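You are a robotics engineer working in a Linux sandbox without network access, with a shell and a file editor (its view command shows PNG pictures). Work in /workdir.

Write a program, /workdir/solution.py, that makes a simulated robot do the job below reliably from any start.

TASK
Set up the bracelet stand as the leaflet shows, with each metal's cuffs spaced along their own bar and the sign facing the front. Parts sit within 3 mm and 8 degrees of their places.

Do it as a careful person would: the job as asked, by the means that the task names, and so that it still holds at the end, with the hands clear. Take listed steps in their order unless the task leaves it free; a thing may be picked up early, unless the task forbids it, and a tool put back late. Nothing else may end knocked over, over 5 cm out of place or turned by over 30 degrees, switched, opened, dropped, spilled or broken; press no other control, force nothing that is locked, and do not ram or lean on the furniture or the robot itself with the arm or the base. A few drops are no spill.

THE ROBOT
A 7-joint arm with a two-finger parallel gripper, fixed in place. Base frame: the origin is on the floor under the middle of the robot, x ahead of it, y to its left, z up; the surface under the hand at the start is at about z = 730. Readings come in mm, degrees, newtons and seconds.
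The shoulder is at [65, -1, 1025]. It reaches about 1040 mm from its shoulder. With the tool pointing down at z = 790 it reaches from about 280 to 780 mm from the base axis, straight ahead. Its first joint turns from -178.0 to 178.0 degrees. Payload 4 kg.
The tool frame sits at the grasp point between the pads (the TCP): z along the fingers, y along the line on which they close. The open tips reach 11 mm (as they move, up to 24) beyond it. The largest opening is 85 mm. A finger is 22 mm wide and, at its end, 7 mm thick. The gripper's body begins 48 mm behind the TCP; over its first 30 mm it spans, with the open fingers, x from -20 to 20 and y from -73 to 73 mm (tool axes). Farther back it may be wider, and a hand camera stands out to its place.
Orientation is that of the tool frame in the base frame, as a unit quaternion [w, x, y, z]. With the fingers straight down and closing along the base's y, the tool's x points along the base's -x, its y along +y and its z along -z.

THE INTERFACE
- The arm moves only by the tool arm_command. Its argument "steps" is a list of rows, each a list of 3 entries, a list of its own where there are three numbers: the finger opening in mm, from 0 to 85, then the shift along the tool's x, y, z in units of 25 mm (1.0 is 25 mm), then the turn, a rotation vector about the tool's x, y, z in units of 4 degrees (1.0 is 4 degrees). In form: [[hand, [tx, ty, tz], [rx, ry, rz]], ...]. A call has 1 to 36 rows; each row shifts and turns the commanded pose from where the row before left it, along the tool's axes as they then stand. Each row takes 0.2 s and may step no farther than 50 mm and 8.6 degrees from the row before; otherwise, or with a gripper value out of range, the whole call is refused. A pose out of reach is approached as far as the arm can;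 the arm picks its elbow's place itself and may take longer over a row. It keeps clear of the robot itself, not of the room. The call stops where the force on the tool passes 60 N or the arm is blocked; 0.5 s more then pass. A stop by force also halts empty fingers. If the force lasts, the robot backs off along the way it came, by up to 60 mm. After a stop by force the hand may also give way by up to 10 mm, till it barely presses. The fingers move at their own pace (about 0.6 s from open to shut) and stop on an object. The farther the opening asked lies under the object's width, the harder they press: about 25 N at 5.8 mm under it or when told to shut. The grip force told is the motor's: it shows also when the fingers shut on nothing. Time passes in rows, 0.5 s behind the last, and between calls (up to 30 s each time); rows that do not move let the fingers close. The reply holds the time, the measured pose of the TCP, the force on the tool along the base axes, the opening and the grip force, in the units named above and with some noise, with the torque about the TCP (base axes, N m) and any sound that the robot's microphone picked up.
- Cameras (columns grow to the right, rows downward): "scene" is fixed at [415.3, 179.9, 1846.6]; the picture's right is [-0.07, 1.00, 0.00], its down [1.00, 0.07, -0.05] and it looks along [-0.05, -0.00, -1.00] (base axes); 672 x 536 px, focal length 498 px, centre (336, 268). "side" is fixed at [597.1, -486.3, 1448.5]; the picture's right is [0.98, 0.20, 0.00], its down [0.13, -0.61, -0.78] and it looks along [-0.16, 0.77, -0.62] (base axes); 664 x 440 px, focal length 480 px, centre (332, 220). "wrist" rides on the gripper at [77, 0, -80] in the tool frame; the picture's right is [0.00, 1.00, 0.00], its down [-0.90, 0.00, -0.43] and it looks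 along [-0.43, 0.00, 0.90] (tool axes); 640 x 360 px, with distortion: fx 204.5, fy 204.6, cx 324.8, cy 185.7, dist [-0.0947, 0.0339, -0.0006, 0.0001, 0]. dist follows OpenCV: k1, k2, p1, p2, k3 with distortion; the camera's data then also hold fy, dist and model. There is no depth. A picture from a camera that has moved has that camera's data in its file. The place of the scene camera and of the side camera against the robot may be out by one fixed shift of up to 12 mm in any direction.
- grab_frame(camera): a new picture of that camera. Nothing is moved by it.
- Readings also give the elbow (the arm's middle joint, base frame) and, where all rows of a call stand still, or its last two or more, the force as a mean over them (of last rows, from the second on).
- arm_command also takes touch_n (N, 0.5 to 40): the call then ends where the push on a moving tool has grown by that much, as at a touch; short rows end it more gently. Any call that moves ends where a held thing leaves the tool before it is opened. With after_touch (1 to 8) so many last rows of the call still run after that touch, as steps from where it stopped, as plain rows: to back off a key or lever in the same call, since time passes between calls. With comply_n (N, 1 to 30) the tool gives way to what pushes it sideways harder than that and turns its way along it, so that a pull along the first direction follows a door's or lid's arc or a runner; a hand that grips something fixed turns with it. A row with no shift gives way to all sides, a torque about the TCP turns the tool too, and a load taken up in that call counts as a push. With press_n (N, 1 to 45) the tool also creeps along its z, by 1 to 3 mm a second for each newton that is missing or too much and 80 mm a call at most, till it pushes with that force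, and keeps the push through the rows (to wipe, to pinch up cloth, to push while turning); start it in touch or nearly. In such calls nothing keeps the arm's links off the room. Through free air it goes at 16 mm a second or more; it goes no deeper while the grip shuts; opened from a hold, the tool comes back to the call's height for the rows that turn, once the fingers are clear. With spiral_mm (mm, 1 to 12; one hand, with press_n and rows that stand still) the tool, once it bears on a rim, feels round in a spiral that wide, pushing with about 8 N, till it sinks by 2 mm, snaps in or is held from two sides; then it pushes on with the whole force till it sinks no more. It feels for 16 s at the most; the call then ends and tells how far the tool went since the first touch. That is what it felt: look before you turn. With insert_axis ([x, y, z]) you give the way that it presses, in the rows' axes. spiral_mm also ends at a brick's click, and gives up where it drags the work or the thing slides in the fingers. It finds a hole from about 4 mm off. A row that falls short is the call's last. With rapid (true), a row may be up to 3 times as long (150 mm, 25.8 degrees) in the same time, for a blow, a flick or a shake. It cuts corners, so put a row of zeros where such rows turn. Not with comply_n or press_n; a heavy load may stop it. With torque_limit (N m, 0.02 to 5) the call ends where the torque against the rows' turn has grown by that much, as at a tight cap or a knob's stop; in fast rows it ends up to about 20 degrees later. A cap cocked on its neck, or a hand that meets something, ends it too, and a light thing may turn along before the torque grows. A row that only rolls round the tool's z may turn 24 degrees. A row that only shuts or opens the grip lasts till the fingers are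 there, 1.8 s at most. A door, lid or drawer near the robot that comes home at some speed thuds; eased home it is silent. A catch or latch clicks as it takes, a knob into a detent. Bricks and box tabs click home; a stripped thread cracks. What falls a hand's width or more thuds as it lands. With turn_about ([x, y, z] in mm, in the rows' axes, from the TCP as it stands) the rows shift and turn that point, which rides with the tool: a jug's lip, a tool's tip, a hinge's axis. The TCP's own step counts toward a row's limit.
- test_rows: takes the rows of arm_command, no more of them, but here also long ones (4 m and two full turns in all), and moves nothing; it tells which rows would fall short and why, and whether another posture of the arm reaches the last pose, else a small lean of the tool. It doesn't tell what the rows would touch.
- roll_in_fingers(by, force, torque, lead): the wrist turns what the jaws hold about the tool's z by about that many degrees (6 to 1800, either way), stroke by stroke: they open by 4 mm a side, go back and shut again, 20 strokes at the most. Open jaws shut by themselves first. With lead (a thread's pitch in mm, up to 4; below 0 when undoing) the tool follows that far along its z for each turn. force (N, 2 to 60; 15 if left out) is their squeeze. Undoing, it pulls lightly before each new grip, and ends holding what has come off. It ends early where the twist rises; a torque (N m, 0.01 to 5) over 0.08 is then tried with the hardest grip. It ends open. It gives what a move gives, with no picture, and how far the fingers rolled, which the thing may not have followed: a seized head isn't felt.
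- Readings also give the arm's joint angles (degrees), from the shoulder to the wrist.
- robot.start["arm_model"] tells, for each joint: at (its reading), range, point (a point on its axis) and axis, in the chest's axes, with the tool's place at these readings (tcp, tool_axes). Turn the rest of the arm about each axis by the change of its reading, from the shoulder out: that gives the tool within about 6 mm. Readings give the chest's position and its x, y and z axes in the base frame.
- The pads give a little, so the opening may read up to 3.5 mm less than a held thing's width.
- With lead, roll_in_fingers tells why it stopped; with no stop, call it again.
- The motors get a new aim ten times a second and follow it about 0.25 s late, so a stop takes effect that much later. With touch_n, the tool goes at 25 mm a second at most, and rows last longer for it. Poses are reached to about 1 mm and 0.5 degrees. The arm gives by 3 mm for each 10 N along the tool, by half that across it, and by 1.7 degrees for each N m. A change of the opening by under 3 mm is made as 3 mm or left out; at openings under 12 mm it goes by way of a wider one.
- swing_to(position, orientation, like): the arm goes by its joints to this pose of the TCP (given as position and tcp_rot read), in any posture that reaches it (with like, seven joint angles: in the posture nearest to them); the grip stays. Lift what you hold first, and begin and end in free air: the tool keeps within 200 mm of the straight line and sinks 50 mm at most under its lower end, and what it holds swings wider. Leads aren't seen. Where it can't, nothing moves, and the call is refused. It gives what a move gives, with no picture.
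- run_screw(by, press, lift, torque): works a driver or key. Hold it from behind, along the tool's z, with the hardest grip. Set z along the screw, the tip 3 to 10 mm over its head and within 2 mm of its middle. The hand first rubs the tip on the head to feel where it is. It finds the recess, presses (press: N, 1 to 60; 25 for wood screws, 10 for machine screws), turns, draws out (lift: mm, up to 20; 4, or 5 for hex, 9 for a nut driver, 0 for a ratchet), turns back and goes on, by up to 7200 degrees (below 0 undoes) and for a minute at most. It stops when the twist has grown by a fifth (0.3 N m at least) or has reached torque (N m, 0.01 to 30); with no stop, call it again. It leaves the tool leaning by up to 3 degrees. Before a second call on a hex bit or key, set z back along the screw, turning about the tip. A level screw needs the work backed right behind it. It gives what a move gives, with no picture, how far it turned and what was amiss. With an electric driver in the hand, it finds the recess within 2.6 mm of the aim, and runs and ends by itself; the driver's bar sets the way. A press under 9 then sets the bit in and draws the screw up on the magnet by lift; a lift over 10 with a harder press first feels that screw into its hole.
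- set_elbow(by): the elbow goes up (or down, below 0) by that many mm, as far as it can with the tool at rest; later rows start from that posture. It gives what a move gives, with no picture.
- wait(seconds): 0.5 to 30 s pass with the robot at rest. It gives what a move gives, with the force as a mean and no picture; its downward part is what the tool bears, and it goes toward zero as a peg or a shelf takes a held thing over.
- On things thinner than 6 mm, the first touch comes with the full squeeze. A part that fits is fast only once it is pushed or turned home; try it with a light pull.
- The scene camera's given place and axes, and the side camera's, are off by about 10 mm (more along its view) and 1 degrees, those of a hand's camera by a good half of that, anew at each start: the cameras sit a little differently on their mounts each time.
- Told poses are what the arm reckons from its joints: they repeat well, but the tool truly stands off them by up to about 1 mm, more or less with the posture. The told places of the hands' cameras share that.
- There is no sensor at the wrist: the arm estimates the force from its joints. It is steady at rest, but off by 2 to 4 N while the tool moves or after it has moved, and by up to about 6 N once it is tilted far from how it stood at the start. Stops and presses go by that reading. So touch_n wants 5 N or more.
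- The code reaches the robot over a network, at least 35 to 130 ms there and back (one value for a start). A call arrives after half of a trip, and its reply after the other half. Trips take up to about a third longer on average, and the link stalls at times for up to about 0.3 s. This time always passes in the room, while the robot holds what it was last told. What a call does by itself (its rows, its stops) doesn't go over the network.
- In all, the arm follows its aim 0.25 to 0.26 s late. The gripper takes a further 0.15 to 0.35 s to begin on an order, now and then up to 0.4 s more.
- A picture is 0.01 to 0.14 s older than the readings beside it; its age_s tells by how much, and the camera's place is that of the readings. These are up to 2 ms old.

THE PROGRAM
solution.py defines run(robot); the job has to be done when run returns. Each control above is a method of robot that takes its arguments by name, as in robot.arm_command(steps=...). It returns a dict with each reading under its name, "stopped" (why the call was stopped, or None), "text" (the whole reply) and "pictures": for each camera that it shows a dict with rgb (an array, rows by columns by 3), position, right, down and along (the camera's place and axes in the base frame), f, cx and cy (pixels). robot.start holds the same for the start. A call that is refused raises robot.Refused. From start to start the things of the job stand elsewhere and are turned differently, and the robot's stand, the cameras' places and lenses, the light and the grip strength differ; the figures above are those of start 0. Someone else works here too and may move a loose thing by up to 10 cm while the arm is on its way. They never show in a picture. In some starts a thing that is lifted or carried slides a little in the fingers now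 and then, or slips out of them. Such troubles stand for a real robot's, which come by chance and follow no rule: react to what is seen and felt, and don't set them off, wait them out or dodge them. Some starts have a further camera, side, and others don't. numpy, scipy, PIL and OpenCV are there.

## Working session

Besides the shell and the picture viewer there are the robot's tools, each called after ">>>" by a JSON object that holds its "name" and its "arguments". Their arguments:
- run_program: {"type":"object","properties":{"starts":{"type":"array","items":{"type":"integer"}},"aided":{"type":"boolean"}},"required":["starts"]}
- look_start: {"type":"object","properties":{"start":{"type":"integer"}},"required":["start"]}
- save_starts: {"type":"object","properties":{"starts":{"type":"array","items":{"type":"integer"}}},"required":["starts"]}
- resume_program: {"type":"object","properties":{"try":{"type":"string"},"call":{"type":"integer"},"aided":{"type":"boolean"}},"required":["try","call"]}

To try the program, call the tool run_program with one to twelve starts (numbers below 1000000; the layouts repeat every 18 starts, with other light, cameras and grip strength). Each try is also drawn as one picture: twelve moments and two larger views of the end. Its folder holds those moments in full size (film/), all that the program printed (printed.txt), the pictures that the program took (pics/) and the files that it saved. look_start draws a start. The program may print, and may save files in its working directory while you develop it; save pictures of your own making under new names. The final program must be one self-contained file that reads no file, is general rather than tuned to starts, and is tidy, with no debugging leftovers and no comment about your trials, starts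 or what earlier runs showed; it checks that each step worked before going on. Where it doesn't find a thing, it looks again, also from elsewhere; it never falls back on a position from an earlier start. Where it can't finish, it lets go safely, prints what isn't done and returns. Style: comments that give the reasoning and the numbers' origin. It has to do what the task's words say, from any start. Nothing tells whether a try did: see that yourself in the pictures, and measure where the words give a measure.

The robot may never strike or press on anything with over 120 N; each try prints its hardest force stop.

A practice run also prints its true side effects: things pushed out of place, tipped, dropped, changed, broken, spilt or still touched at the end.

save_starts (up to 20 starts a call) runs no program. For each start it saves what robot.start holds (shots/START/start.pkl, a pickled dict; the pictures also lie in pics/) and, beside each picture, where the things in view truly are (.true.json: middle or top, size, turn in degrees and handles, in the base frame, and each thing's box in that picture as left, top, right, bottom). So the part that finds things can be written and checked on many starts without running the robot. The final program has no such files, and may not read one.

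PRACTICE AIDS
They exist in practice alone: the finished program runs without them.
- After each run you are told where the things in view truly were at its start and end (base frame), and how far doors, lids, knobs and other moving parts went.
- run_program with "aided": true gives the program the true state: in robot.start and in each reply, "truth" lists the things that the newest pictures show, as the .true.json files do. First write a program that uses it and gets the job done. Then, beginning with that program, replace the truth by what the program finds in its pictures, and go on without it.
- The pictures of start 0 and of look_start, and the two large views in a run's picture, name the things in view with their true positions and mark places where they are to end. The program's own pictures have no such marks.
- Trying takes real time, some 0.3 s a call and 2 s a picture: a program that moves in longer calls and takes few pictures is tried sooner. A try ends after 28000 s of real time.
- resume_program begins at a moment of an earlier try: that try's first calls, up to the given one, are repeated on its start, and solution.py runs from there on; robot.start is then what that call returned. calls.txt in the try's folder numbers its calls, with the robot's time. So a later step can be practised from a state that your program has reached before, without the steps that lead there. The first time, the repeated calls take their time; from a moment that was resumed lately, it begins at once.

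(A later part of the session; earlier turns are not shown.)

```bash
cd /workdir && cat src/i_job.py src/f_parts.py
```

```text
# ---------------------------------------------------------------- taking and setting a part

def fit_in_hand(bench, view, start):
    """The held part's pose in the tool as the view shows it, and how well it fits.

    Between the pads it can slide down, and swing if it is held beside its middle.
    """
    part, tool = bench.held, bench.tool
    at_pads = turn(Y, np.degrees(np.arctan2(-tool[2, 0], -tool[2, 2])))              # z points down
    lever = apply(inverse(at_pads) @ start, part.shape.middle)[0]
    T, share, seen = refit(bench, part, [view], tool @ start,
                           (0.2, 0.3, 3, 0.3, 3 if abs(lever) > 8 else 0.4, 0.3),
                           axes=inverse(start) @ at_pads)
    log('  in hand', to_twist(inverse(tool) @ T @ inverse(bench.in_hand)), round(share, 2), seen, bench.arm.width)  # DBG
    return inverse(tool) @ T, share


def follow_slide(bench):
    """Compares the held part with how it looked when taken: the errors of the fit cancel in that."""
    view, (then, share_then), skin = bench.look(), bench.as_seen, bench.held.shape.skin
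    now, share = fit_in_hand(bench, view, bench.in_hand)
    for drop in (5, 10):
        if share < 0.75 * share_then:
            lower = pose(-drop * bench.tool[2, :3]) @ bench.in_hand
            now, share = max((now, share), fit_in_hand(bench, view, lower), key=lambda fit: fit[1])
    if share < 0.5 * share_then:
        bench.load = np.vstack([apply(turn(Y, swing), bench.load) for swing in range(-90, 91, 30)])
        raise Trouble(f"the {bench.held.name} has shifted in the fingers")
    slide = from_twist(to_twist(now @ inverse(then)) * (1, 0, 1, 0, 1, 0))           # along the pads
    if np.linalg.norm(apply(slide @ then, skin) - apply(then, skin), axis=1).max() > 2:
        log('  slid', to_twist(now @ inverse(then)))  # DBG
        bench.in_hand, bench.as_seen = slide @ bench.in_hand, (slide @ then, share_then)
        bench.load = apply(bench.in_hand, skin)


def let_go(bench):
    """Opens the fingers and draws them off."""
    part, tool = bench.held, bench.tool
    bench.arm.set_fingers(bench.grip.opening)
    part.T, bench.held = tool @ bench.in_hand, None
    part.stood_at = part.T
    bench.move([backed(tool, part.overlook)], 15)


def put_back(bench):
    """Frees the hand after a trouble: lowers the part the way it came, as far as it goes."""
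    part, way = bench.held, bench.way_out[::-1]
    if min(apart(bench.tool, T)[0] for T in along_path(way, 3)) > 8:
        bench.travel(way[0])
    bench.move([T for T in way if T[2, 3] < bench.tool[2, 3] + 1] or way[-1:], 10, touch=8)
    let_go(bench)
    part.lost, part.failed = True, part.failed + [way[-1]]


def fetch(bench, part, move):
    """Takes the part and lifts it clear."""
    arm, grip = bench.arm, move.grip
    part.stood_at = part.T
    bench.travel(backed(part.T @ grip.T, part.overlook), grip.opening)
    T, share, _ = refit(bench, part, [bench.look()], part.T, part.slack())
    log(part.name, 'at', to_twist(T), 'moved', to_twist(inverse(part.T) @ T), round(share, 2))  # DBG
    if share < part.good_fit:
        part.lost = True
        raise Trouble(f"the {part.name} is not where it was")
    way_out = [on @ inverse(part.T) @ T @ grip.T for on in [part.T] + move.way_out]
    part.T, part.begun, at = T, True, way_out[0]
    above = backed(at, part.overlook)
    touched = bench.move([above, backed(at, 8)], 12, touch=8) or bench.move([at], 5, touch=8)
    log('  down', touched, to_twist(inverse(at) @ bench.tool), arm.reading['ft_force'], arm.reading['joint angles'])  # DBG
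    if touched and bench.tool[2, 3] > at[2, 3] + 2.5:
        bench.move([above], 12)
        part.lost, part.failed = True, part.failed + [at]
        raise Trouble(f"the fingers met something at the {part.name}")
    arm.set_fingers(0)
    # The pads centre the part between them; otherwise it stays where it was.
    beside = to_twist(inverse(bench.tool) @ at)
    bench.held, bench.grip, bench.way_out = part, grip, way_out
    bench.in_hand = shift(beside[0], 0, beside[2]) @ inverse(grip.T)
    bench.load = apply(bench.in_hand, part.shape.skin)
    bench.as_seen = fit_in_hand(bench, bench.view(bench.picture()), bench.in_hand)
    if not bench.fingers_hold(grip) or bench.as_seen[1] < 0.6 * part.good_fit:
        width = arm.width
        let_go(bench)
        part.lost = True
        raise Trouble(f"the fingers, at {width:.0f} mm, do not hold the {part.name} as they should")
    if bench.move(way_out[1:], 12, touch=7):         # more would lift the mat's end
        raise Trouble(f"the {part.name} catches on something")
    follow_slide(bench)


def seat(bench, part, place):
    """Sets the held part in the place, trying a little differently where it meets a rim."""
    for attempt in range(5):
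        way = part.way_in(place, attempt)
        bench.travel(way[0] @ inverse(bench.in_hand))
        follow_slide(bench)
        tools = [T @ inverse(bench.in_hand) for T in way]
        touched = bench.move(tools[:2], 12, touch=8) or bench.move(tools[2:], 3, touch=part.push)
        short = bench.tool[2, 3] - tools[-1][2, 3]
        log('  seat', attempt, touched, (bench.tool - tools[-1])[:3, 3], bench.arm.reading['ft_force'], bench.arm.reading['joint angles'])  # DBG
        if short < part.caught:
            return let_go(bench)
        bench.move([up(tools[0][2, 3] - bench.tool[2, 3]) @ bench.tool], 10)
    raise Trouble(f"the {part.name} does not go into its place")


def nudge(bench, cuff, place):
    """Shifts a cuff on its bar, if there is a grip for that: drawn off askew, it may lift the bar."""
    move = choose_move(bench, cuff, cuff.T, place, [up(2.5) @ cuff.T])
    if move:
        place = min((place @ twin for twin in cuff.twins), key=lambda twin: apart(twin, cuff.T)[1])
        log('plan nudge', cuff.name, round(move.room, 1), move.grip.width, to_twist(place))  # DBG
        fetch(bench, cuff, move)
        bench.move([T @ inverse(bench.in_hand) for T in straight_down(place, (2.5, 0.3))], 2, touch=8)
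        let_go(bench)
        inspect(bench, cuff, place)
    return bool(move)


def inspect(bench, part, place):
    """Measures a part that has been set at place; from low down too, if it seems not to be there."""
    views = [bench.look()]
    for more in (True, True, False):
        T, share, seen = refit(bench, part, views, place, part.seated_play)
        log('  inspect', part.name, to_twist(inverse(place) @ T), round(share, 2), seen, bench.arm.reading['clock'])  # DBG
        part.T = part.stood_at = T
        if more and (share < part.good_fit or not part.is_at(place)):
            views += low_look(bench, part, apply(place, part.shape.middle), views[1:])
        else:
            break
    part.lost = share < part.good_fit


def carry(bench, part, place):
    """Makes the part's next move towards place. Tells whether there is one."""
    if isinstance(part, Cuff) and part.off(place)[0] < 15 and nudge(bench, part, place):
        return True
    if isinstance(part, Post) and lean_of(part.T[:3, 2]) < 15:
        turn_of_peg(bench, part)
    if isinstance(part, Sign):
        read_sign(bench, part)
    move = plan(bench, part, place)
    if move:
        log('plan', part.name, round(move.room, 1), move.grip.width, len(move.way_out), to_twist(move.place))  # DBG
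        fetch(bench, part, move)
        seat(bench, part, move.place)
        inspect(bench, part, move.place)
    return bool(move)


# ---------------------------------------------------------------- the job

# One step of the leaflet: parts that are all alike, and their places in the order of filling.
Step = collections.namedtuple("Step", "parts places")


def note_metal(bench, part, views):
    part.metal = tint(bench, part, views) if part.colour is None else part.colour
    if part.metal is None:
        part.metal = tint(bench, part, low_look(bench, part, part.T[:3, 3], []))
    if part.metal is None:
        raise Stuck(f"the metal of a {part.name} is not to be made out")


def survey(bench):
    """Finds the kit, and returns the leaflet's steps."""
    sides = [Side("side", shift(*place, MAT_Z + TAB_DEPTH)) for place in SIDE_HOLDERS]
    bars = [Bar("bar", shift(u, v, MAT_Z + BAR_RADIUS) @ turn(Z, 90)) for u, v in BAR_PLACES]
    cuffs = [Cuff("cuff", T) for T in Cuff.racks]
    sign, post, rings = Sign("sign", Sign.racks[0]), Post("post"), [Ring("ring"), Ring("ring")]
    leaflet = Thing("leaflet", LEAFLET, shift(50, 230, TABLE_Z))
    bench.things = [*sides, *bars, *cuffs, sign, leaflet, post, *rings]
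    pictures = [find_stand(bench)] + tour(bench)
    share = bench.calibrate(pictures)
    if share < 0.7:                                  # over 0.9 is usual
        pictures += tour(bench, 40)
        if bench.calibrate(pictures) < 0.7:
            raise Stuck("the kit does not look as it should")
    log('survey', round(share, 2), to_twist(bench.frame), to_twist(bench.mount_error))  # DBG
    views = [bench.view(picture) for picture in pictures]
    find_leaflet(bench, leaflet, views)
    for part in (*sides, *bars, *cuffs, sign):
        part.T, share, _ = refit(bench, part, nearest(views, part.T[:3, 3], 4), part.T, part.play)
        part.lost = share < part.good_fit
        if share < 0.7: log('  kit', part.name, to_twist(part.T), round(share, 2))  # DBG
    for part in (post, *rings):
        search(bench, part, views, WORK_AREA, 42 if part is post else 12)
    find_all(bench)
    for part in (*cuffs, *rings):
        note_metal(bench, part, views)
    log('metals', [c.metal.round(2).tolist() for c in sorted(cuffs, key=lambda c: -c.metal[0]) + rings])  # DBG
    # Copper is the reddest of the metals and aluminium the least; brass is yellower than silver.
    cuffs.sort(key=lambda cuff: -cuff.metal[0])
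    rings.sort(key=lambda ring: -ring.metal[1])
    steps = [Step(sides, [shift(u, 0, 0) for u in (SLOT_U, -SLOT_U)]),
             Step(bars, [shift(0, v, floor + BAR_END / 2) for v, floor in NOTCHES])]
    for k in (2, 1, 0):
        (v, floor), row = NOTCHES[k], sorted(cuffs[3 * k:3 * k + 3], key=lambda cuff: cuff.T[1, 3])
        hanging = floor + BAR_END / 2 + BAR_RADIUS + CUFF_WALL - CUFF_RADIUS
        steps.append(Step(row, [shift(u, v, hanging) for u in CUFF_PLACES]))
        for cuff in row:
            cuff.name = CUFF_METALS[k] + " cuff"
    steps.append(Step([post], [shift(*HOLE, 0)]))
    for k, (ring, metal) in enumerate(zip(rings, ("brass", "silver"))):
        ring.name = metal + " ring"
        steps.append(Step([ring], [shift(*HOLE, FLANGE_TOP + (k + 0.5) * RING_HEIGHT)]))
    return steps + [Step([sign], [shift(0, SIGN_V, -SIGN_DEPTH)])]


def empty_places(step):
    return [place for place in step.places if not any(part.is_at(place) for part in step.parts)]


def advance(bench, step):
    """Brings one of the step's parts nearer to the first of its empty places."""
    place = empty_places(step)[0]
    spare = [part for part in step.parts if not any(part.is_at(other) for other in step.places)]
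    spare.sort(key=lambda part: not part.begun)
    if not any(carry(bench, part, place) for part in spare):
        raise Stuck(f"there is no room to grip the {spare[0].name}")


def do_step(bench, step):
    """Fills the step's places; after any trouble it frees the hand, looks again and goes on."""
    for _ in range(8 + 3 * len(step.places)):
        try:
            if bench.held:
                put_back(bench)
            find_all(bench)
            if not empty_places(step):
                return
            advance(bench, step)
        except Trouble as trouble:
            print(f"Trouble: {trouble}.")
            log('TROUBLE', trouble, bench.tool[:3, 3], bench.arm.reading['clock'])  # DBG
    raise Stuck("the troubles do not end")


def review(bench):
    """Looks over the finished stand for parts that have left their places since."""
    recheck(bench, look_around(bench, (30, 0, 60), 230, (10, 90, 170)))


def leave(bench):
    """Sets down what the hand still holds, and takes the hand up and clear."""
    for _ in range(2):
        try:
            if bench.held:
                put_back(bench)
        except Trouble:
            bench.way_out = [bench.tool, pose((*bench.tool[:2, 3], TABLE_Z + 25), bench.tool[:3, :3])][::-1]
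    if bench.frame is not None and not bench.held:
        bench.visit(near_views(bench, BOARD[0], 430, 90))


def run(robot):
    bench, steps = Bench(robot), []
    try:
        steps = survey(bench)
        for step in steps:
            do_step(bench, step)
        review(bench)
        for step in steps:
            do_step(bench, step)
    except (Stuck, robot.Refused) as reason:
        print(f"Stopped: {reason}.")
    leave(bench)
    missing = [step.parts[0].name for step in steps for _ in empty_places(step)] if steps else ["all parts"]
    print("Not in place: " + ", ".join(missing) + "." if missing else "The stand is set up.")
# ---------------------------------------------------------------- the parts

# The tool's pose in the part's frame, the part's thickness there, and the opening around it.
Grip = collections.namedtuple("Grip", "T width opening")

TILTS = (0, 10, -10, 18, -18, 26, -26, 34, -34, 45, -45, 39, -39, 51, -51)
CORNERS = ((1, -1), (-1, 1), (-1, -1), (1, 1))


def pinch(frame, tips, tilt, width, spare=12):
    """Closes along the frame's y, coming down its z, with the middle of the tips at that point."""
    return Grip(frame @ pose(tips) @ hand_down(0, tilt) @ up(-tip_reach(width)), width, width + spare)


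def flat_pinches(frames, width, height, asides=(0,)):
    """Grips on something so high that lies flat about the frames' origins.

    The lowest corner of the 22 mm wide tips stays 1.5 mm over what it lies on. Taken with the
    hand leaning by 45 degrees one way, it stands upright when the hand leans the other way.
    """
    return [pinch(frame, (0.2 * tilt + aside, 0, 11 * np.sin(np.radians(abs(tilt))) + 1.5 - height / 2),
                  tilt, width) for aside in asides for tilt in TILTS for frame in frames]


def lying(axis):
    """The two turns that lay a flat part, with its faces across this axis (x or y), on either face."""
    return [turn(np.cross(axis, Z), angle) for angle in (90, -90)]


def corner_first(place, corner, leans):
    """The way of a tenon into a slot that has only half a mm to spare on each side.

    The part leans, so that one corner of the tenon is lowest. That corner dips in 2 mm short of
    the slot's corner and slides there, a little too far: the arm gives, and the slot's walls set
    the place. Then the part comes upright about that corner.
    """
    tip = apply(place, corner)
    sx, sy = np.sign(tip[:2] - place[:2, 3])
    mouth = 0 if over(BOARD, *tip[:2]) else HOLDER_TOP

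    def at(share, aside, depth):
        lean = turn(Y, sx * leans[0] * share) @ turn(X, -sy * leans[1] * share)
        return shift(tip[0] + sx * aside, tip[1] + sy * aside, mouth - depth) @ lean @ pose(-tip) @ place

    return [at(1, -2, -28), at(1, -2, -5), at(1, -2, 2), at(1, 1.2, 2.5), at(0, 0.8, 3.5), at(0, 0, 4.5)]


def straight_down(place, heights=(40, 10, 0.8)):
    return [up(height) @ place for height in heights]


class Thing:
    """Something loose on the table. T is its pose or, while it is lost, where it was last."""

    def __init__(self, name, shape, T=None):
        self.name, self.shape, self.T, self.lost = name, shape, T, T is None
        self.cached = (None, [])

    def solids(self):
        if not self.lost and self.cached[0] is not self.T:
            self.cached = (self.T, [s.moved(self.T) for s in self.shape.solids])
        return [] if self.lost else self.cached[1]


class Part(Thing):
    """A part of the stand. Each kind tells, besides its shape:

    twins: the turns that it may as well have in its place;
    play, seated_play: how far it may be off along and about its own axes, when it stands as in
        the kit and when it is in its place;
    axis, leans: its axis (a plate's normal), and how that may lean, the likely leans first;
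    spins, fine_spins: its turns about the axis that change its outline much, or only in detail;
    stances: the spins that set one of its edges on the ground;
    racks, lies: its places in the kit, and its turns when laid on the table, for changing grips;
    grips(T): the ways to hold it when it is at T, the best first;
    ways_out(T): paths that may lift it clear;
    way_in(place, attempt): its poses from over a place to where it is let go.
    """
    twins, spins, stances, fine_spins, racks = HALF_TURN, (0,), (0,), (0,), ()
    seated_play = (0.5, 0.5, 2, 1, 1, 1)
    good_fit = 0.62                                  # share of edge points on edges; 0.8 to 1 is usual
    wall = None                                      # points that show its metal, if that matters
    push = 8                                         # N, at which its way in is given up
    caught = 6                                       # mm short of its place, it can only drop home
    snug = 0                                         # mm of room that its place lacks for any grip
    overlook = 55                                    # mm over the grip, the part shows past the tips

    def __init__(self, name, T=None):
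        super().__init__(name, self.shape, T)
        self.metal = self.colour = None              # its tint as first seen, and as last seen
        self.stood_at = T                            # its last pose out of the hand
        self.begun = False
        self.failed = []                             # poses of the tool that did not get hold of it

    def slack(self):
        """Once it is out of the kit's order, one picture adds little to those that found it."""
        return self.play if lean_of(self.T[:3, 2]) < 3 else (0.7, 0.7, 0.7, 1, 1, 1)

    def ways_out(self, T):
        return [[up(self.overlook) @ T]]

    def off(self, place):
        """By how many mm and degrees it misses that place."""
        middle = pose(self.shape.middle)
        return min((apart(self.T @ twin @ middle, place @ middle) for twin in self.shape.twins),
                   key=lambda miss: miss[1])

    def is_at(self, place):
        """The task allows 3 mm and 8 degrees; the rest is for the error of the measurement."""
        return not self.lost and np.all(np.less(self.off(place), (2.3, 6)))


class Side(Part):
    shape, twins, play, overlook, push = SIDE, (np.eye(4),), (1.5, 1.5, 1, 1, 1, 1), 72, 22
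    axis, spins, lies = X, range(0, 360, 6), lying(X)
    stances = (0, 28, -28, 90, -90, 154, -154, 180)
    leans = ((90, 83, 97, 76, 104), (0, 180, 9, 171), (17, 163), (*range(25, 70, 7), *range(113, 158, 7)))

    def grips(self, T):
        # On the middle step, near over the centre of mass; the high step passes under the palm.
        grips = [pinch(shift(0, 12, 76) @ turn(Z, yaw), (0, 0, 0), tilt, 9, 13)
                 for tilt in TILTS for yaw in (90, -90)]
        # Lying, it fits between the fingers only across its high step and across its low end.
        for site, width in ((shift(0, 58, 112), 54), (shift(0, -76, 35) @ turn(X, 90), 70)):
            grips += flat_pinches([site @ face @ half for face in self.lies for half in HALF_TURN], width, 9)
        return grips

    def way_in(self, place, attempt):
        if lean_of(place[:3, 2]) > 5:
            return straight_down(place)
        # Seen edge-on, a swing between the pads hardly shows; later attempts allow for one.
        sx, sy = CORNERS[attempt % 4]
        swung = place @ up(90) @ turn(X, (0, 2, -2, 4, -4)[attempt % 5]) @ up(-90)
        return corner_first(swung, (4.5 * sx, 60 * sy, -TAB_DEPTH), (6, 3)) + [swung]


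class Bar(Part):
    shape, twins, play, seated_play = BAR, BAR.twins, (3, 3, 0.5, 6, 0.3, 2), (2, 0.5, 2, 1, 1, 0.3)
    axis, fine_spins, lies = X, range(0, 90, 15), (np.eye(4),)
    leans = ((90, 84), (78, 71, 64), (56, 48, 40, 30, 20))

    def grips(self, T):
        # Off the middle towards the camera, which then has the near end in view. If it has
        # rolled, the hand leans in the end so that the square ends meet their notches.
        frames = [roll @ half for roll in levelled(T, X) for half in HALF_TURN]
        grips = [pinch(frame, (along, 0, -6), tilt, 2 * BAR_RADIUS, 14) for tilt in TILTS[:7]
                 for along in (25, 50, 0, -50, 80, -80) for frame in frames]
        # Close beside another bar, only its square ends leave room for the fingers.
        return grips + [pinch(frame, (along, 0, -6), 0, BAR_END, 7) for along in (107, -107) for frame in frames]

    def way_in(self, place, attempt):
        # The notches' chamfers lead it in across; lengthwise the velvet has 1.5 mm to spare.
        return straight_down(shift((0, 1.5, -1.5, 3, -3)[attempt % 5], 0, 0) @ place, (45, 20, 0.3))


class Cuff(Part):
    shape, twins, snug, overlook = CUFF, HALF_TURN, 2, 62
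    good_fit = 0.5                                   # its edges fade where it mirrors the ground
    play, seated_play = (3, 0.3, 0.3, 0.5, 2, 4), (2, 1, 0.5, 3, 2, 3)
    axis, fine_spins, lies = X, range(0, 360, 20), [np.eye(4)] + lying(X)
    leans = ((0, 90, 76), (15, 30, 45, 60))
    racks = [shift(u, v, RAIL_TOP + CUFF_WALL - CUFF_RADIUS) for v in RACK_V for u in RACK_PLACES]
    wall = CUFF_RADIUS * np.array([heading(90, angle) for angle in range(-30, 211, 6)])

    def grips(self, T):
        # Edge to edge on the front of the arc: over the top the fingers would meet the bar.
        grips = [pinch(turn(Z, yaw), (-26 + 0.45 * min(tilt, 0), 0, -8 - 0.25 * abs(tilt)), tilt, CUFF_WIDTH)
                 for yaw in (90, -90) for tilt in (0, 5, -5, 10, -10, 15, 20, 25, 30)]
        # Rolled, it is taken edge to edge wherever the hand gets at its wall.
        for tilt, at, yaw in itertools.product((0, 20, -20, 40, -40, 60, -60, 80, -80),
                                               (0, 25, -25, 50, -50, 75, -75, 100, -100), (90, -90)):
            grips.append(pinch(turn(X, at) @ up(CUFF_RADIUS - 1) @ turn(X, tilt) @ turn(Z, yaw),
                               (0, 0, -7), 0, CUFF_WIDTH))
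        # Flat or on its back, it is taken across a diameter that keeps clear of its gap.
        spins = [turn(X, angle) for angle in (0, 20, -20, 40, -40)]
        spins += [spin for spin in levelled(T, X) if spin[1, 1] > 0.7]
        for spin in spins:
            grips += flat_pinches([spin @ face @ half for face in lying(X) for half in HALF_TURN],
                                  2 * CUFF_RADIUS, CUFF_WIDTH)
        return grips

    def ways_out(self, T):
        # Rolled on a rail or bar, it is first lifted till that is at its centre, then drawn off.
        return super().ways_out(T) + [[up(lift) @ T, up(lift) @ T @ up(38), up(self.overlook) @ T @ up(38)]
                                      for lift in (23, 15)]

    def way_in(self, place, attempt):
        # The gap passes the bar with 3 mm to spare on either side. Let go, the cuff settles by
        # half a mm to the front, where it was held.
        aside = shift(0, (0, 2.5, -2.5, 5, -5)[attempt % 5], 0)
        return straight_down(aside @ place, (74, 57, 22)) + straight_down(shift(0, 0.5, 0) @ place, (12, 0.3))


class Post(Part):
    shape, twins, play, overlook, push = POST, POST.twins, (1, 1, 0.5, 0.5, 0.5, 0.01), 66, 22
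    axis, fine_spins, lies, good_fit = Z, range(0, 90, 15), (np.eye(4),), 0.5
    leans = ((0,), (68, 80, 92, 104), (14, 28, 42, 56, 116, 130))

    def grips(self, T):
        spins = levelled(T, Z) + [turn(Z, yaw) for yaw in range(0, 360, 15)]
        return [pinch(spin, (0, 0, 14 + 0.2 * abs(tilt)), tilt, 16.6, 20) for tilt in TILTS
                for spin in spins[:2 if lean_of(T[:3, 2]) > 15 else None]]

    def way_in(self, place, attempt):
        if not over(BOARD, *place[:2, 3]):
            return straight_down(place)
        # The peg may be turned by 4 degrees at most; later attempts try to either side.
        sx, sy = CORNERS[attempt % 4]
        turned = place @ turn(Z, (0, 4, -4, 8, -8)[attempt % 5])
        return corner_first(turned, (6.9 * sx, 6.9 * sy, -PEG_DEPTH), (6, 6)) + [turned]


class Ring(Part):
    shape, play, seated_play = RING, (0.8, 0.8, 0.3, 0.3, 0.3, 0.01), (0.3, 0.3, 1, 1, 1, 0.01)
    twins = [turn(Z, angle) @ flip for angle in range(0, 360, 15) for flip in RING.twins]
    axis, leans, lies, caught = Z, ((0,), (35, 60, 90)), (np.eye(4),), 30
    good_fit = 0.38                                  # its edges lie too close together to be told apart
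    wall = 11 * np.array([heading(angle) for angle in range(0, 360, 10)])

    def off(self, place):
        return apart(self.T, place)[0], 90 - abs(90 - lean_of(self.T[:3, 2]))

    def grips(self, T):
        # A leaning ring is taken across its level diameter.
        frames = self.twins if abs(T[2, 2]) > 0.97 else [
            spin @ flip for spin in levelled(T, Z) for flip in RING.twins]
        return flat_pinches(frames, 22, RING_HEIGHT, (0, -5, 5))

    def way_in(self, place, attempt):
        return straight_down(place, (85 - place[2, 3], 68 - place[2, 3], 0.5))


class Sign(Part):
    shape, twins, play, push, caught = SIGN, (np.eye(4),), (1.5, 1, 1, 1.5, 0.5, 1), 22, 2.5
    axis, spins, lies = Y, range(0, 180, 8), lying(Y)
    leans, stances = ((0, 90, 80, 10), (19, 30, 40, 50, 60, 70)), (0, 90)
    # A lying sign cannot be taken by its faces: it is first stood on end in its holder.
    racks = [shift(*SIGN_HOLDER, MAT_Z) @ half @ stance for half in HALF_TURN for stance in (
        np.eye(4), shift(-21, 0, 70) @ turn(Y, 90), shift(21, 0, 70) @ turn(Y, -90))]

    def grips(self, T):
        # By its top edge, between two cuffs: the copper cuffs hang only 10 mm behind it.
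        grips = [pinch(half, (along + 0.5 * tilt, 0, 42 - 7 + 0.1 * abs(tilt)), tilt, 6, 7)
                 for tilt in (0, 4, -4, 8, -8, 12, -12, 16, -16) for along in (27.5, -27.5) for half in HALF_TURN]
        grips += [pinch(half, (-np.sign(tilt) * 52, 0, 26), tilt, 6) for tilt in TILTS[9:] for half in HALF_TURN]
        return grips + flat_pinches([shift(along, 0, 21) @ face @ half for along in (0, 30, -30)
                                     for face in self.lies for half in HALF_TURN], 42, 6)

    def way_in(self, place, attempt):
        if abs(place[2, 1]) > 0.5:
            return straight_down(place)
        # In the stand the knuckles would meet the front bar any deeper, so it drops the rest.
        corners = [(x, y, z) for x in (70, -70) for y in (-3, 3) for z in (0, 42)]
        lowest = sorted(corners, key=lambda corner: np.round(apply(place, corner)[[2, 1]]).tolist())
        return corner_first(place, lowest[attempt % 2], (2, 3))
```

```bash
cd /workdir && cat src/d_arm.py src/e_bench.py src/b_kit.py
```

```text
# ---------------------------------------------------------------- the arm

class Arm:
    """Kinematics and motion, in the robot's frame."""

    def __init__(self, robot):
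        self.robot, self.reading = robot, robot.start
        model = robot.start["arm_model"]
        chest = pose(robot.start["chest position"], np.transpose(robot.start["chest axes"]))
        self.zero, self.limits = np.array(model["at"]), np.array(model["range"])
        self.points = apply(chest, model["point"])
        self.axes = unit(np.array(model["axis"]) @ chest[:3, :3].T)
        axes = Rotation.from_matrix(np.transpose(model["tool_axes"])).as_matrix()
        self.tool_at_zero = chest @ pose(model["tcp"], axes)
        self.wrist_length = np.linalg.norm(self.points[5] - self.tool_at_zero[:3, 3])
        self.tool = pose(robot.start["position"], self.tool_at_zero[:3, :3])
        self.opening = 85

    @property
    def width(self):
        return self.reading["gripper_width"]

    def note(self, reading):
        w, x, y, z = reading["tcp_rot"]
        self.reading = reading
        self.tool = pose(reading["position"], Rotation.from_quat([x, y, z, w]).as_matrix())

    def forward(self, joints):
        """The tool's pose at these joint angles, and a point and the direction of each axis."""
        T, points, axes = np.eye(4), [], []
        for point, axis, angle in zip(self.points, self.axes, joints - self.zero):
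            points.append(apply(T, point))
            axes.append(T[:3, :3] @ axis)
            R = turn(axis, angle)[:3, :3]
            T = T @ pose(point - R @ point, R)
        return T @ self.tool_at_zero, np.array(points), np.array(axes)

    def solve(self, T):
        """Joint angles for T with the elbow up (third joint at zero), limits aside; or None."""
        wrist = apply(T, (0, 0, -self.wrist_length)) - self.points[0]
        swing = np.degrees(np.arctan2(wrist[1], wrist[0]))
        yaw = np.degrees(np.arctan2(T[1, 1], T[0, 1])) + 90
        joints, free = np.array([swing, 30, 0, 90, 0, 60, yaw - swing]), [0, 1, 3, 4, 5, 6]
        for _ in range(25):
            now, points, axes = self.forward(joints)
            spin = cv2.Rodrigues(T[:3, :3] @ now[:3, :3].T)[0].ravel()
            error = np.r_[T[:3, 3] - now[:3, 3], 300 * spin]
            if np.linalg.norm(error) < 0.05:
                return (joints + 180) % 360 - 180
            J = np.vstack([np.cross(axes, now[:3, 3] - points).T, 300 * axes.T])[:, free]
            step = np.degrees(np.linalg.solve(J.T @ J + 50 * np.eye(6), J.T @ error))
            joints[free] += step * min(1, 25 / np.abs(step).max())
        return None

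    def posture(self, T, spare=1):
        """Joint angles for T, if it is reached with that share of the usual room to the limits."""
        joints = self.solve(T)
        if joints is None:
            return None
        low, high = (self.limits + spare * np.outer([10, 10, 0, 0, 60, 6, 15], (1, -1))).T
        # Elbow and wrist stay bent: through a straight wrist the arm flips into another posture.
        low[3], low[5] = 22, 4 + spare * max(6, 0.2 * abs(joints[4]) - 2)
        high[3] -= 10 * max(spare - 1, 0)            # some places near the base need the elbow's full bend
        return joints if np.all((low <= joints) & (joints <= high)) else None

    def is_plain(self):
        joints = self.reading["joint angles"]
        return abs(joints[2]) < 45 and joints[5] > 0

    def azimuth(self):
        return np.degrees(np.arctan2(self.tool[1, 3], self.tool[0, 3]))

    def face(self, azimuth):
        """Takes up a plain posture high over the table: elbow up, camera away from the base."""
        for radius, height, tilt in itertools.product((470, 530), (330, 390), (0, 15)):
            T = turn(Z, azimuth) @ shift(radius, 0, TABLE_HEIGHT + height) @ hand_down(0, tilt)
            x, y, z, w = Rotation.from_matrix(T[:3, :3]).as_quat().tolist()
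            try:
                self.note(self.robot.swing_to(position=T[:3, 3].tolist(), orientation=[w, x, y, z],
                                              like=self.solve(T).tolist()))
            except self.robot.Refused:
                continue
            return not self.reading["stopped"]
        return False

    def send(self, poses, **options):
        """One row for each pose. Returns why the arm stopped on the way, or None.

        Rows start from the measured pose, which makes up for the friction that has left the tool
        some tenths of a mm beside its last aim.
        """
        for first in range(0, len(poses), 36):
            path = ([self.tool] + poses)[first:first + 37]
            twists = [to_twist(inverse(a) @ b) for a, b in zip(path, path[1:])]
            rows = [[self.opening, (t[:3] / 25).tolist(), (t[3:] / 4).tolist()] for t in twists]
            self.note(self.robot.arm_command(steps=rows, **options))
            if self.reading["stopped"]:
                break
        return self.reading["stopped"]

    def follow(self, path, step, **options):
        """Goes through the poses of path by up to step mm a row, starting and ending gently."""
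        path = [self.tool] + list(path)
        rows_needed = [max(d / step, a / min(7, step / 4), 1e-6)
                       for d, a in (apart(a, b) for a, b in zip(path, path[1:]))]
        marks = np.r_[0, np.cumsum(rows_needed)]
        ramp = 3 if step > 12 else 1
        count = next(n for n in itertools.count(1)
                     if sum(min(k + 1, n - k, ramp) for k in range(n)) >= marks[-1] * ramp)
        speeds = np.array([min(k + 1, count - k, ramp) for k in range(count)], float)
        poses = []
        for mark in np.cumsum(speeds) / speeds.sum() * marks[-1]:
            k = min(np.searchsorted(marks, mark), len(path) - 1) - 1
            poses.append(between(path[k], path[k + 1], (mark - marks[k]) / rows_needed[k]))
        return self.send(poses, **options)

    def raise_elbow(self):
        """Rows that turn the wrist let the elbow drift aside; the plans count on it being up."""
        if abs(self.reading["joint angles"][2]) > 25:
            self.note(self.robot.set_elbow(by=60))

    def set_fingers(self, opening):
        self.opening = float(opening)
        return self.send([self.tool])


# ---------------------------------------------------------------- the bench

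class Bench:
    """What is known of the table, and looks and moves in the stand's frame."""

    def __init__(self, robot):
        self.robot, self.arm = robot, Arm(robot)
        self.told_mount = inverse(self.arm.tool) @ told_pose(robot.start["pictures"]["wrist"])
        self.mount_error = np.eye(4)
        self.frame = self.surveyed_frame = None      # the stand's frame in the robot's
        self.things = []
        self.held = self.grip = None                 # the part in the fingers, and how it was taken
        self.in_hand = self.as_seen = None           # its pose in the tool, and as the camera has it
        self.load = self.way_out = None              # points that it takes up; the tool's first path

    @property
    def tool(self):
        return inverse(self.frame) @ self.arm.tool

    @property
    def mount(self):
        return self.told_mount @ self.mount_error

    def solids(self, but=()):
        """The solids of all loose things whose places are known."""
        if self.held:
            self.held.T = self.tool @ self.in_hand
        return [s for thing in self.things if thing not in but for s in thing.solids()]

    def obstacles(self, but=()):
        return self.solids(but) + FIXTURES.solids + SURROUNDINGS

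    def hazards(self):
        """What the travelling hand keeps clear of: a lost part may stand anywhere on the table."""
        heights = [min(2 * thing.shape.radius, 150) for thing in self.things if thing.lost]
        layer = [box((0, 0, MAT_Z), (3000, 3000, 2 * max(heights)))] if heights else []
        return self.obstacles([self.held]) + layer

    # ------------------------------------------------------------ looking

    def picture(self, camera="wrist"):
        picture = self.robot.grab_frame(camera=camera)["pictures"][camera]
        if camera == "wrist":                        # fresher than the reading after the last move
            self.arm.tool = told_pose(picture) @ inverse(self.told_mount)
        return picture

    def view(self, picture, tool=None):
        """The hand camera's picture in the stand's frame; with tool, the view it would have there."""
        if tool is None:
            tool = inverse(self.frame) @ told_pose(picture) @ inverse(self.told_mount)
        fingers = [s.moved(tool) for s in hand_solids(round(self.arm.width))]
        return View(picture, tool @ self.mount, fingers)

    def look(self):
        """Takes a picture, and sets the frame right for this spot by the fixed things in it.

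        The tool truly stands up to 1 mm off its told pose, and differently in each posture.
        """
        picture = self.picture()
        self.frame = self.surveyed_frame
        T = fit(FIXTURES, np.eye(4), [self.view(picture)], self.solids(),
                (0.7, 0.7, 0.7, 0.1, 0.1, 0.1), self.tool, (3, 2, 1.5))[0]
        self.frame = self.surveyed_frame @ T
        return self.view(picture)

    def viewpoint(self, target, distance, yaw, tilt=0):
        """The tool's pose that has the target a little over the picture's middle, off the fingers."""
        T = hand_down(yaw, tilt)
        return pose(target - apply(T @ self.mount, distance * unit(np.array([0, -0.15, 1])))) @ T

    def calibrate(self, pictures, mount_too=True):
        """Finds the frame and the camera's error on its mount together, from the fixed things.

        Each picture may also be off by a shift of its own, the arm's error in that posture.
        Returns the share of the edge points that ended on edges.
        """
        count = len(pictures)
        mount = np.repeat((8, 1) if mount_too else (0.01, 0.01), 3)
        sigma = np.r_[20, 20, 3, 0.1, 0.1, 3, mount, np.full(3 * count, 0.4)]
        unknown, start, mount_start = np.zeros(len(sigma)), self.surveyed_frame, self.mount_error
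        self.frame = start
        for reach in (12, 9, 6, 4, 2.5, 1.5, 1.5):
            gains, offsets, seen = [], [], 0
            for k, picture in enumerate(pictures):
                view = self.view(picture)
                view.camera = shift(*-unknown[12 + 3 * k:15 + 3 * k]) @ view.camera
                rows = view.outline(FIXTURES, np.eye(4))
                rows = rows[view.unhidden(rows[:, :3], self.solids() + FIXTURES.solids)]
                found, offset, gain = view.match(rows, reach)
                points, gain = rows[found, :3], gain[found]
                gains.append(np.hstack([twist_gain(points, gain, np.eye(4)),
                                        -twist_gain(points, gain, view.camera),
                                        np.kron(np.eye(count)[k], gain)]))
                offsets.append(offset[found])
                seen += len(rows)
            offsets = np.concatenate(offsets)
            unknown += robust_step(np.vstack(gains), offsets, sigma, unknown, reach)
            self.frame = self.surveyed_frame = start @ from_twist(unknown[:6])
            self.mount_error = mount_start @ from_twist(unknown[6:12])
        return np.sum(np.abs(offsets) < 1) / max(seen, 1)

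    # ------------------------------------------------------------ moving

    def posture(self, T, spare=1):
        return self.arm.posture(self.frame @ T, spare)

    def room(self, poses, opening, obstacles, load=(), spacing=8):
        """The least clearance of the hand, and of the points that it carries, at these poses."""
        points = np.vstack([hand_skin(round(opening), spacing), *load])
        return min(clearance(apply(T, points), obstacles) for T in poses)

    def fingers_hold(self, grip):
        """The pads give, so that the opening reads up to 3.5 mm less than what they hold."""
        gone = "left the tool" in (self.arm.reading["stopped"] or "")
        return not gone and -4.5 < self.arm.width - grip.width < 2

    def move(self, path, step, touch=None):
        """Goes through the poses of path; with touch (N), returns whether it met something."""
        options = {"touch_n": touch} if touch else {}
        stopped = self.arm.follow([self.frame @ T for T in path], step, **options)
        if self.held and not self.fingers_hold(self.grip):
            part, self.held = self.held, None
            part.T, part.lost = self.tool @ self.in_hand, True
            raise Trouble(f"the {part.name} slipped out of the fingers")
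        if stopped and not touch:
            raise Trouble(f"the arm stopped on its way: {stopped}")
        return bool(stopped)

    def raised(self, T, height):
        """T lifted to that height, or as near it as the arm reaches, and the joint angles there.

        Far out, the arm gets higher with the fingers pointing outwards.
        """
        lift, origin = max(height - T[2, 3], 0), pose(T[:3, 3])
        outwards = unit(np.cross(T[:3, 3] - inverse(self.frame)[:3, 3], Z))
        for less, tilt in itertools.product(np.arange(0, lift, 15), (0, 8, 16, 24)):
            if tilt < (lift - less) / 2:
                lifted = up(lift - less) @ origin @ turn(outwards, tilt) @ inverse(origin) @ T
                joints = self.posture(lifted, spare=0.3)
                if joints is not None:
                    return lifted, joints
        return T, self.arm.solve(self.frame @ T)

    def route(self, goal, opening):
        """Up, across and down to goal: the lowest such way that is clear, or None.

        The way across is even in the joint angles, so the wrist never turns the wrong way round.
        Empty fingers change to the opening on it, so they need room both before and after that.
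        """
        obstacles = self.hazards()
        openings, load = ([self.arm.width], [self.load]) if self.held else ([self.arm.width, opening], [])

        def room_at(poses):
            return min(self.room(poses, width, obstacles, load) for width in openings)

        best = (5, None)                             # less room than 5 mm is no way at all
        for height in range(int(min(self.tool[2, 3], goal[2, 3])), 420, 15):
            (a, joints_a), (b, joints_b) = self.raised(self.tool, height), self.raised(goal, height)
            if joints_a is None or joints_b is None:
                break
            count = 2 + int(np.dot(apart(a, b), (1, 3)) / 20)
            across = [inverse(self.frame) @ self.arm.forward(joints)[0]
                      for joints in np.linspace(joints_a, joints_b, count)[1:-1]]
            room = room_at([a, b])
            if room > best[0]:
                room = min(room, room_at([a, *across]))
            if room > best[0]:
                best = (room, [a, *across, b, goal])
            if room >= 15:                           # covers the corners that the arm cuts
                break
        return best[1]

    def straighten(self):
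        """Rows leave the posture to the arm. If it has left the plain one, it takes that up again."""
        if not self.arm.is_plain():
            log('  straighten', self.arm.reading['joint angles'])  # DBG
            self.move([up(max(320 - self.tool[2, 3], 0)) @ self.tool], 30)
            self.arm.face(self.arm.azimuth())

    def travel(self, goal, opening=0):
        """Takes the hand to goal, with a halt over the start and over the goal."""
        for _ in range(2):
            self.straighten()
            route = self.route(goal, opening)
            if route is None:
                raise Trouble("there is no clear way for the hand")
            lifted, *across, _ = route
            step = 30 if self.held else 45
            if apart(lifted, self.tool)[0] > 3:
                self.move([lifted], step)
            self.arm.opening = float(opening)
            self.move(across, step)
            if apart(goal, self.tool)[0] > 3 and self.arm.is_plain():
                self.move([goal], step)
            self.arm.raise_elbow()
            if self.arm.is_plain() and apart(goal, self.tool)[0] < 8:
                return
        raise Trouble("the arm does not get to where it is needed")

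    def visit(self, viewpoints):
        """Travels to the first of the viewpoints that it can get to; tells if there was one."""
        obstacles = self.hazards()
        clear = (T for T in viewpoints if self.posture(T, spare=1.5) is not None
                 and self.room([up(height) @ T for height in (0, 40, 80)], 85, obstacles) > 15)
        for T in itertools.islice(clear, 6):
            try:
                self.travel(T, 85)
                return True
            except Trouble:
                log('  visit fails', T[:3, 3], self.arm.reading['stopped'])  # DBG
                if self.arm.reading["stopped"]:      # it met something that is not known: keep away
                    self.arm.follow([up(40) @ self.arm.tool], 12)
                    break
        return False
# ---------------------------------------------------------------- the kit

MAT_Z, TABLE_Z = -18, -27
TABLE_HEIGHT = 730                                   # in the robot's frame, as the task gives it
TABLE = ((0, 215, TABLE_Z), (1134, 780))              # middle of the top, size
MAT = ((35, 30, MAT_Z), (860, 320))
BOARD = ((35, -10, 0), (320, 210))
SLOT_U, SLOT_SIZE = 100, (10, 121)
SIGN_V, SIGN_SLOT_SIZE = -103.7, (141.4, 7)
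HOLE, HOLE_SIZE = (160, -40), (14.8, 14.8)
TAB_DEPTH, PEG_DEPTH, SIGN_DEPTH = 13.5, 13, 12
NOTCHES = ((-62, 55), (0, 85), (62, 115))            # v and z of their floors, front to back
BAR_RADIUS, BAR_END = 12, 12
CUFF_RADIUS, CUFF_WALL, CUFF_WIDTH = 29, 1.8, 13
CUFF_PLACES = (-55, 0, 55)                           # along the bar, from the view "from above"
CUFF_METALS = ("copper", "brass", "aluminium")       # front to back, as the leaflet shows
FLANGE_TOP, RING_HEIGHT = 10.5, 8.4
RACK_V, RACK_U, RAIL_TOP = (-70, 30, 130), (246, 424), 44
RACK_PLACES = (287, 335, 383)
SIDE_HOLDERS = ((-329, 70), (-377, 70))
BAR_PLACES = ((-167, 60), (-222, 60), (-277, 60))
SIGN_HOLDER, HOLDER_TOP = (-237, -102), -8
HALF_TURN = (np.eye(4), turn(Z, 180))


def side_shape():
    outline = [(-85, 0), (-60, 0), (-60, -TAB_DEPTH), (60, -TAB_DEPTH), (60, 0), (85, 0)]
    solids = [box((0, 0, -TAB_DEPTH / 2), (9, 120, TAB_DEPTH))]
    for (v, floor), (front, back) in zip(NOTCHES[::-1], ((31, 85), (-31, 31), (-85, -31))):
        top = floor + 15
        outline += [(back, top), (v + 9, top), (v + 6.5, top - 2.5), (v + 6.5, floor),
                    (v - 6.5, floor), (v - 6.5, top - 2.5), (v - 9, top), (front, top)]
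        solids += [link((front, floor / 2), (back, floor / 2), floor, 9),
                   link((front, floor + 7.5), (v - 8, floor + 7.5), 15, 9),
                   link((v + 8, floor + 7.5), (back, floor + 7.5), 15, 9)]
    return Shape([prism_edges(outline, 9)], solids)


def bar_shape():
    velvet = lathe_edges([(0, -94), (BAR_RADIUS, -94), (BAR_RADIUS, 94), (0, 94)], 5)
    ends = [((s * 103, 0, 0), (18, BAR_END, BAR_END)) for s in (-1, 1)]
    return Shape([moved_edges(turn(Y, 90), velvet)] + [box_edges(*end, 2) for end in ends],
                 [cylinder((0, 0, 0), BAR_RADIUS, 188, True)] + [box(*end) for end in ends],
                 [half @ turn(X, roll) for half in HALF_TURN for roll in (0, 90, 180, 270)])


def cuff_shape():
    def arc(radius, count):                          # the gap at the bottom spans 64 degrees
        angles = np.radians(np.linspace(-58, 238, count))
        return radius * np.c_[np.cos(angles), np.sin(angles)]

    outline = np.vstack([arc(CUFF_RADIUS, 45), arc(CUFF_RADIUS - CUFF_WALL, 45)[::-1]])
    middle = arc(CUFF_RADIUS - CUFF_WALL / 2, 15)
    solids = [link(a, b, 1.2, CUFF_WIDTH) for a, b in zip(middle, middle[1:])]
    return Shape([prism_edges(outline, CUFF_WIDTH, creases=False)], solids, HALF_TURN)


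def post_shape():
    profile = [(0, 0), (14.6, 0), (14.6, FLANGE_TOP), (8.3, FLANGE_TOP), (8.3, 40), (2, 62), (0, 62)]
    return Shape([lathe_edges(profile), PEG.edges],
                 [*PEG.solids, cylinder((0, 0, 5), 14.6, 10), cylinder((0, 0, 25), 8.3, 30),
                  cylinder((0, 0, 45), 5.4, 10), cylinder((0, 0, 56), 2, 12)],
                 [turn(Z, angle) for angle in (0, 90, 180, 270)])


def ring_shape():
    low, high = -RING_HEIGHT / 2, RING_HEIGHT / 2
    edges = lathe_edges([(9, low), (11, low), (11, high), (9, high), (9, low), (11, low)])
    corners = [10 * heading(angle)[:2] for angle in range(0, 361, 45)]
    walls = [link(a, b, 1.2, RING_HEIGHT).moved(turn(Y, 90)) for a, b in zip(corners, corners[1:])]
    return Shape([edges], walls, (np.eye(4), turn(X, 180)))


def fixture_shape():
    """What is fixed: mat, board, racks and holders."""
    edges = [flat_edges(*MAT, -1, 10), flat_edges(*BOARD, 1, 5),
             flat_edges((0, SIGN_V, 0), SIGN_SLOT_SIZE, -1, 3),
             flat_edges((*HOLE, 0), HOLE_SIZE, -1, 2)]
    edges += [flat_edges((s * SLOT_U, 0, 0), SLOT_SIZE, -1, 3) for s in (-1, 1)]
    solids = [box(np.subtract(top, (0, 0, depth / 2)), (*size, depth))
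              for (top, size), depth in ((MAT, 9), (BOARD, 18))]
    for v in RACK_V:
        solids += [box((u, v, 15), (8, 20, 66)) for u in RACK_U]
        solids.append(box((335, v, RAIL_TOP - 4), (170, 8, 8)))
        edges += [flat_edges((u, v, 48), (8, 20), 1, 3) for u in RACK_U]
        edges.append(flat_edges((335, v, RAIL_TOP), (170, 8), 1, 5))
    solids += [box((*place, -13), (21, 133, 10)) for place in SIDE_HOLDERS]
    solids += [box((*SIGN_HOLDER, -13), (153, 18, 10)), box((35, 152, -12), (26, 26, 12))]
    solids += [cylinder((u, 152, -16), 7.4, 4) for u in (110, 175)]
    solids.append(box((-350, -119.5, MAT_Z - 0.5), (70, 15, 1)))     # the mat's label
    edges.append(flat_edges((35, 152, -6), (25.6, 25.6), 1, 3))
    return Shape(edges, solids)


def box_shape(centre, size, spacing, twins=HALF_TURN):
    return Shape([box_edges(centre, size, spacing)], [box(centre, size)], twins)


PEG = box_shape((0, 0, -PEG_DEPTH / 2), (13.8, 13.8, PEG_DEPTH), 1.2)
SIDE, BAR, CUFF, POST, RING = side_shape(), bar_shape(), cuff_shape(), post_shape(), ring_shape()
SIGN = box_shape((0, 0, 21), (140, 6, 42), 2.5)
FIXTURES = fixture_shape()

# The leaflet is an A3 card that leans back by 30 degrees on a prop; its origin is mid its foot.
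LEAFLET = Shape([moved_edges(turn(X, 60), flat_edges((0, 148, 0), (420, 297), 0, 10))],
                [box((0, 148, -3), (420, 297, 6)).moved(turn(X, 60)), box((0, 95, 15), (420, 150, 30)),
                 box((0, 2, 2), (420, 12, 4))])

# Only to be kept clear of: the table, the wall at its left end, the bulk of the cloth.
SURROUNDINGS = [box(TABLE[0] - 20 * Z, (*TABLE[1], 40)), box((-570, 200, 300), (40, 900, 700)),
                box((430, 330, TABLE_Z + 12), (190, 90, 24))]


def over(area, u, v, margin=0):
    (middle_u, middle_v, _), (length, width) = area
    return (abs(u - middle_u) < length / 2 + margin) & (abs(v - middle_v) < width / 2 + margin)


def ground(u, v):
    return np.where(over(BOARD, u, v), 0, np.where(over(MAT, u, v), MAT_Z, TABLE_Z))


# ---------------------------------------------------------------- the hand

def tip_reach(opening):
    """How far the tips stand beyond the TCP: they swing on links of 57 mm."""
    return np.sqrt(57.15 ** 2 - (opening / 2 - 5) ** 2) - 33


@functools.lru_cache(maxsize=None)
def hand_solids(opening):
    """Fingers and palm in the tool frame, as measured in side views of the hand."""
    pad, tip = opening / 2, tip_reach(opening)
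    solids = [box((0, 0, -80), (42, 84, 40)), box((0, 0, -54), (30, 44, 12))]
    for s in (-1, 1):
        inner, outer = (s * (pad + 8), tip - 44), (s * (pad + 25.5), tip - 51)
        crank = (s * 60, -65 - 24 * (opening / 85) ** 1.2)
        solids += [box((0, s * (pad + 3.75), tip - 18.75), (22, 7.5, 37.5)),
                   box((0, s * (pad + 10.5), tip - 23), (15, 7, 35)),
                   link(inner, outer, 12, 28), link(outer, crank, 13, 32),
                   link((s * 13, -77), inner, 12, 39), cylinder((0, *inner), 6, 30, True),
                   cylinder((0, *outer), 6.3, 29, True), cylinder((0, *crank), 7, 32, True)]
    return solids


# Behind the palm: wrist, hand camera on its stalk, and two housings, all with some mm to spare.
WRIST = [cylinder((0, 0, -165), 42, 130), cylinder((0, 0, -295), 55, 130),
         box((83, 0, -98), (46, 40, 44)), box((52, 0, -120), (36, 24, 30)),
         box((58, 0, -158), (50, 104, 42)), box((-45, 0, -104), (32, 36, 42))]


@functools.lru_cache(maxsize=None)
def hand_skin(opening, spacing):
    return np.vstack([s.skin(spacing) for s in hand_solids(opening)]
                     + [s.skin(max(spacing, 12)) for s in WRIST])


def depth_in(points, solids):
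    """How deep each point lies in any of the solids."""
    depths = np.zeros(len(points))
    for solid in solids:
        extent = np.abs(solid.T[:3, :3]) @ solid.half
        near = (np.abs(points - solid.T[:3, 3]) < extent).all(axis=1)
        if near.any():
            depths[near] = np.maximum(depths[near], -solid.distance(points[near]))
    return depths


def clearance(points, solids, enough=20):
    """The least distance between the points and the solids, up to enough."""
    low, high = points.min(axis=0), points.max(axis=0)
    least = enough
    for solid in solids:
        middle, extent = solid.T[:3, 3], np.abs(solid.T[:3, :3]) @ solid.half + enough
        if np.all(middle + extent > low) and np.all(middle - extent < high):
            near = points[(np.abs(points - middle) < extent).all(axis=1)]
            if len(near):
                least = min(least, solid.distance(near).min())
    return least
```

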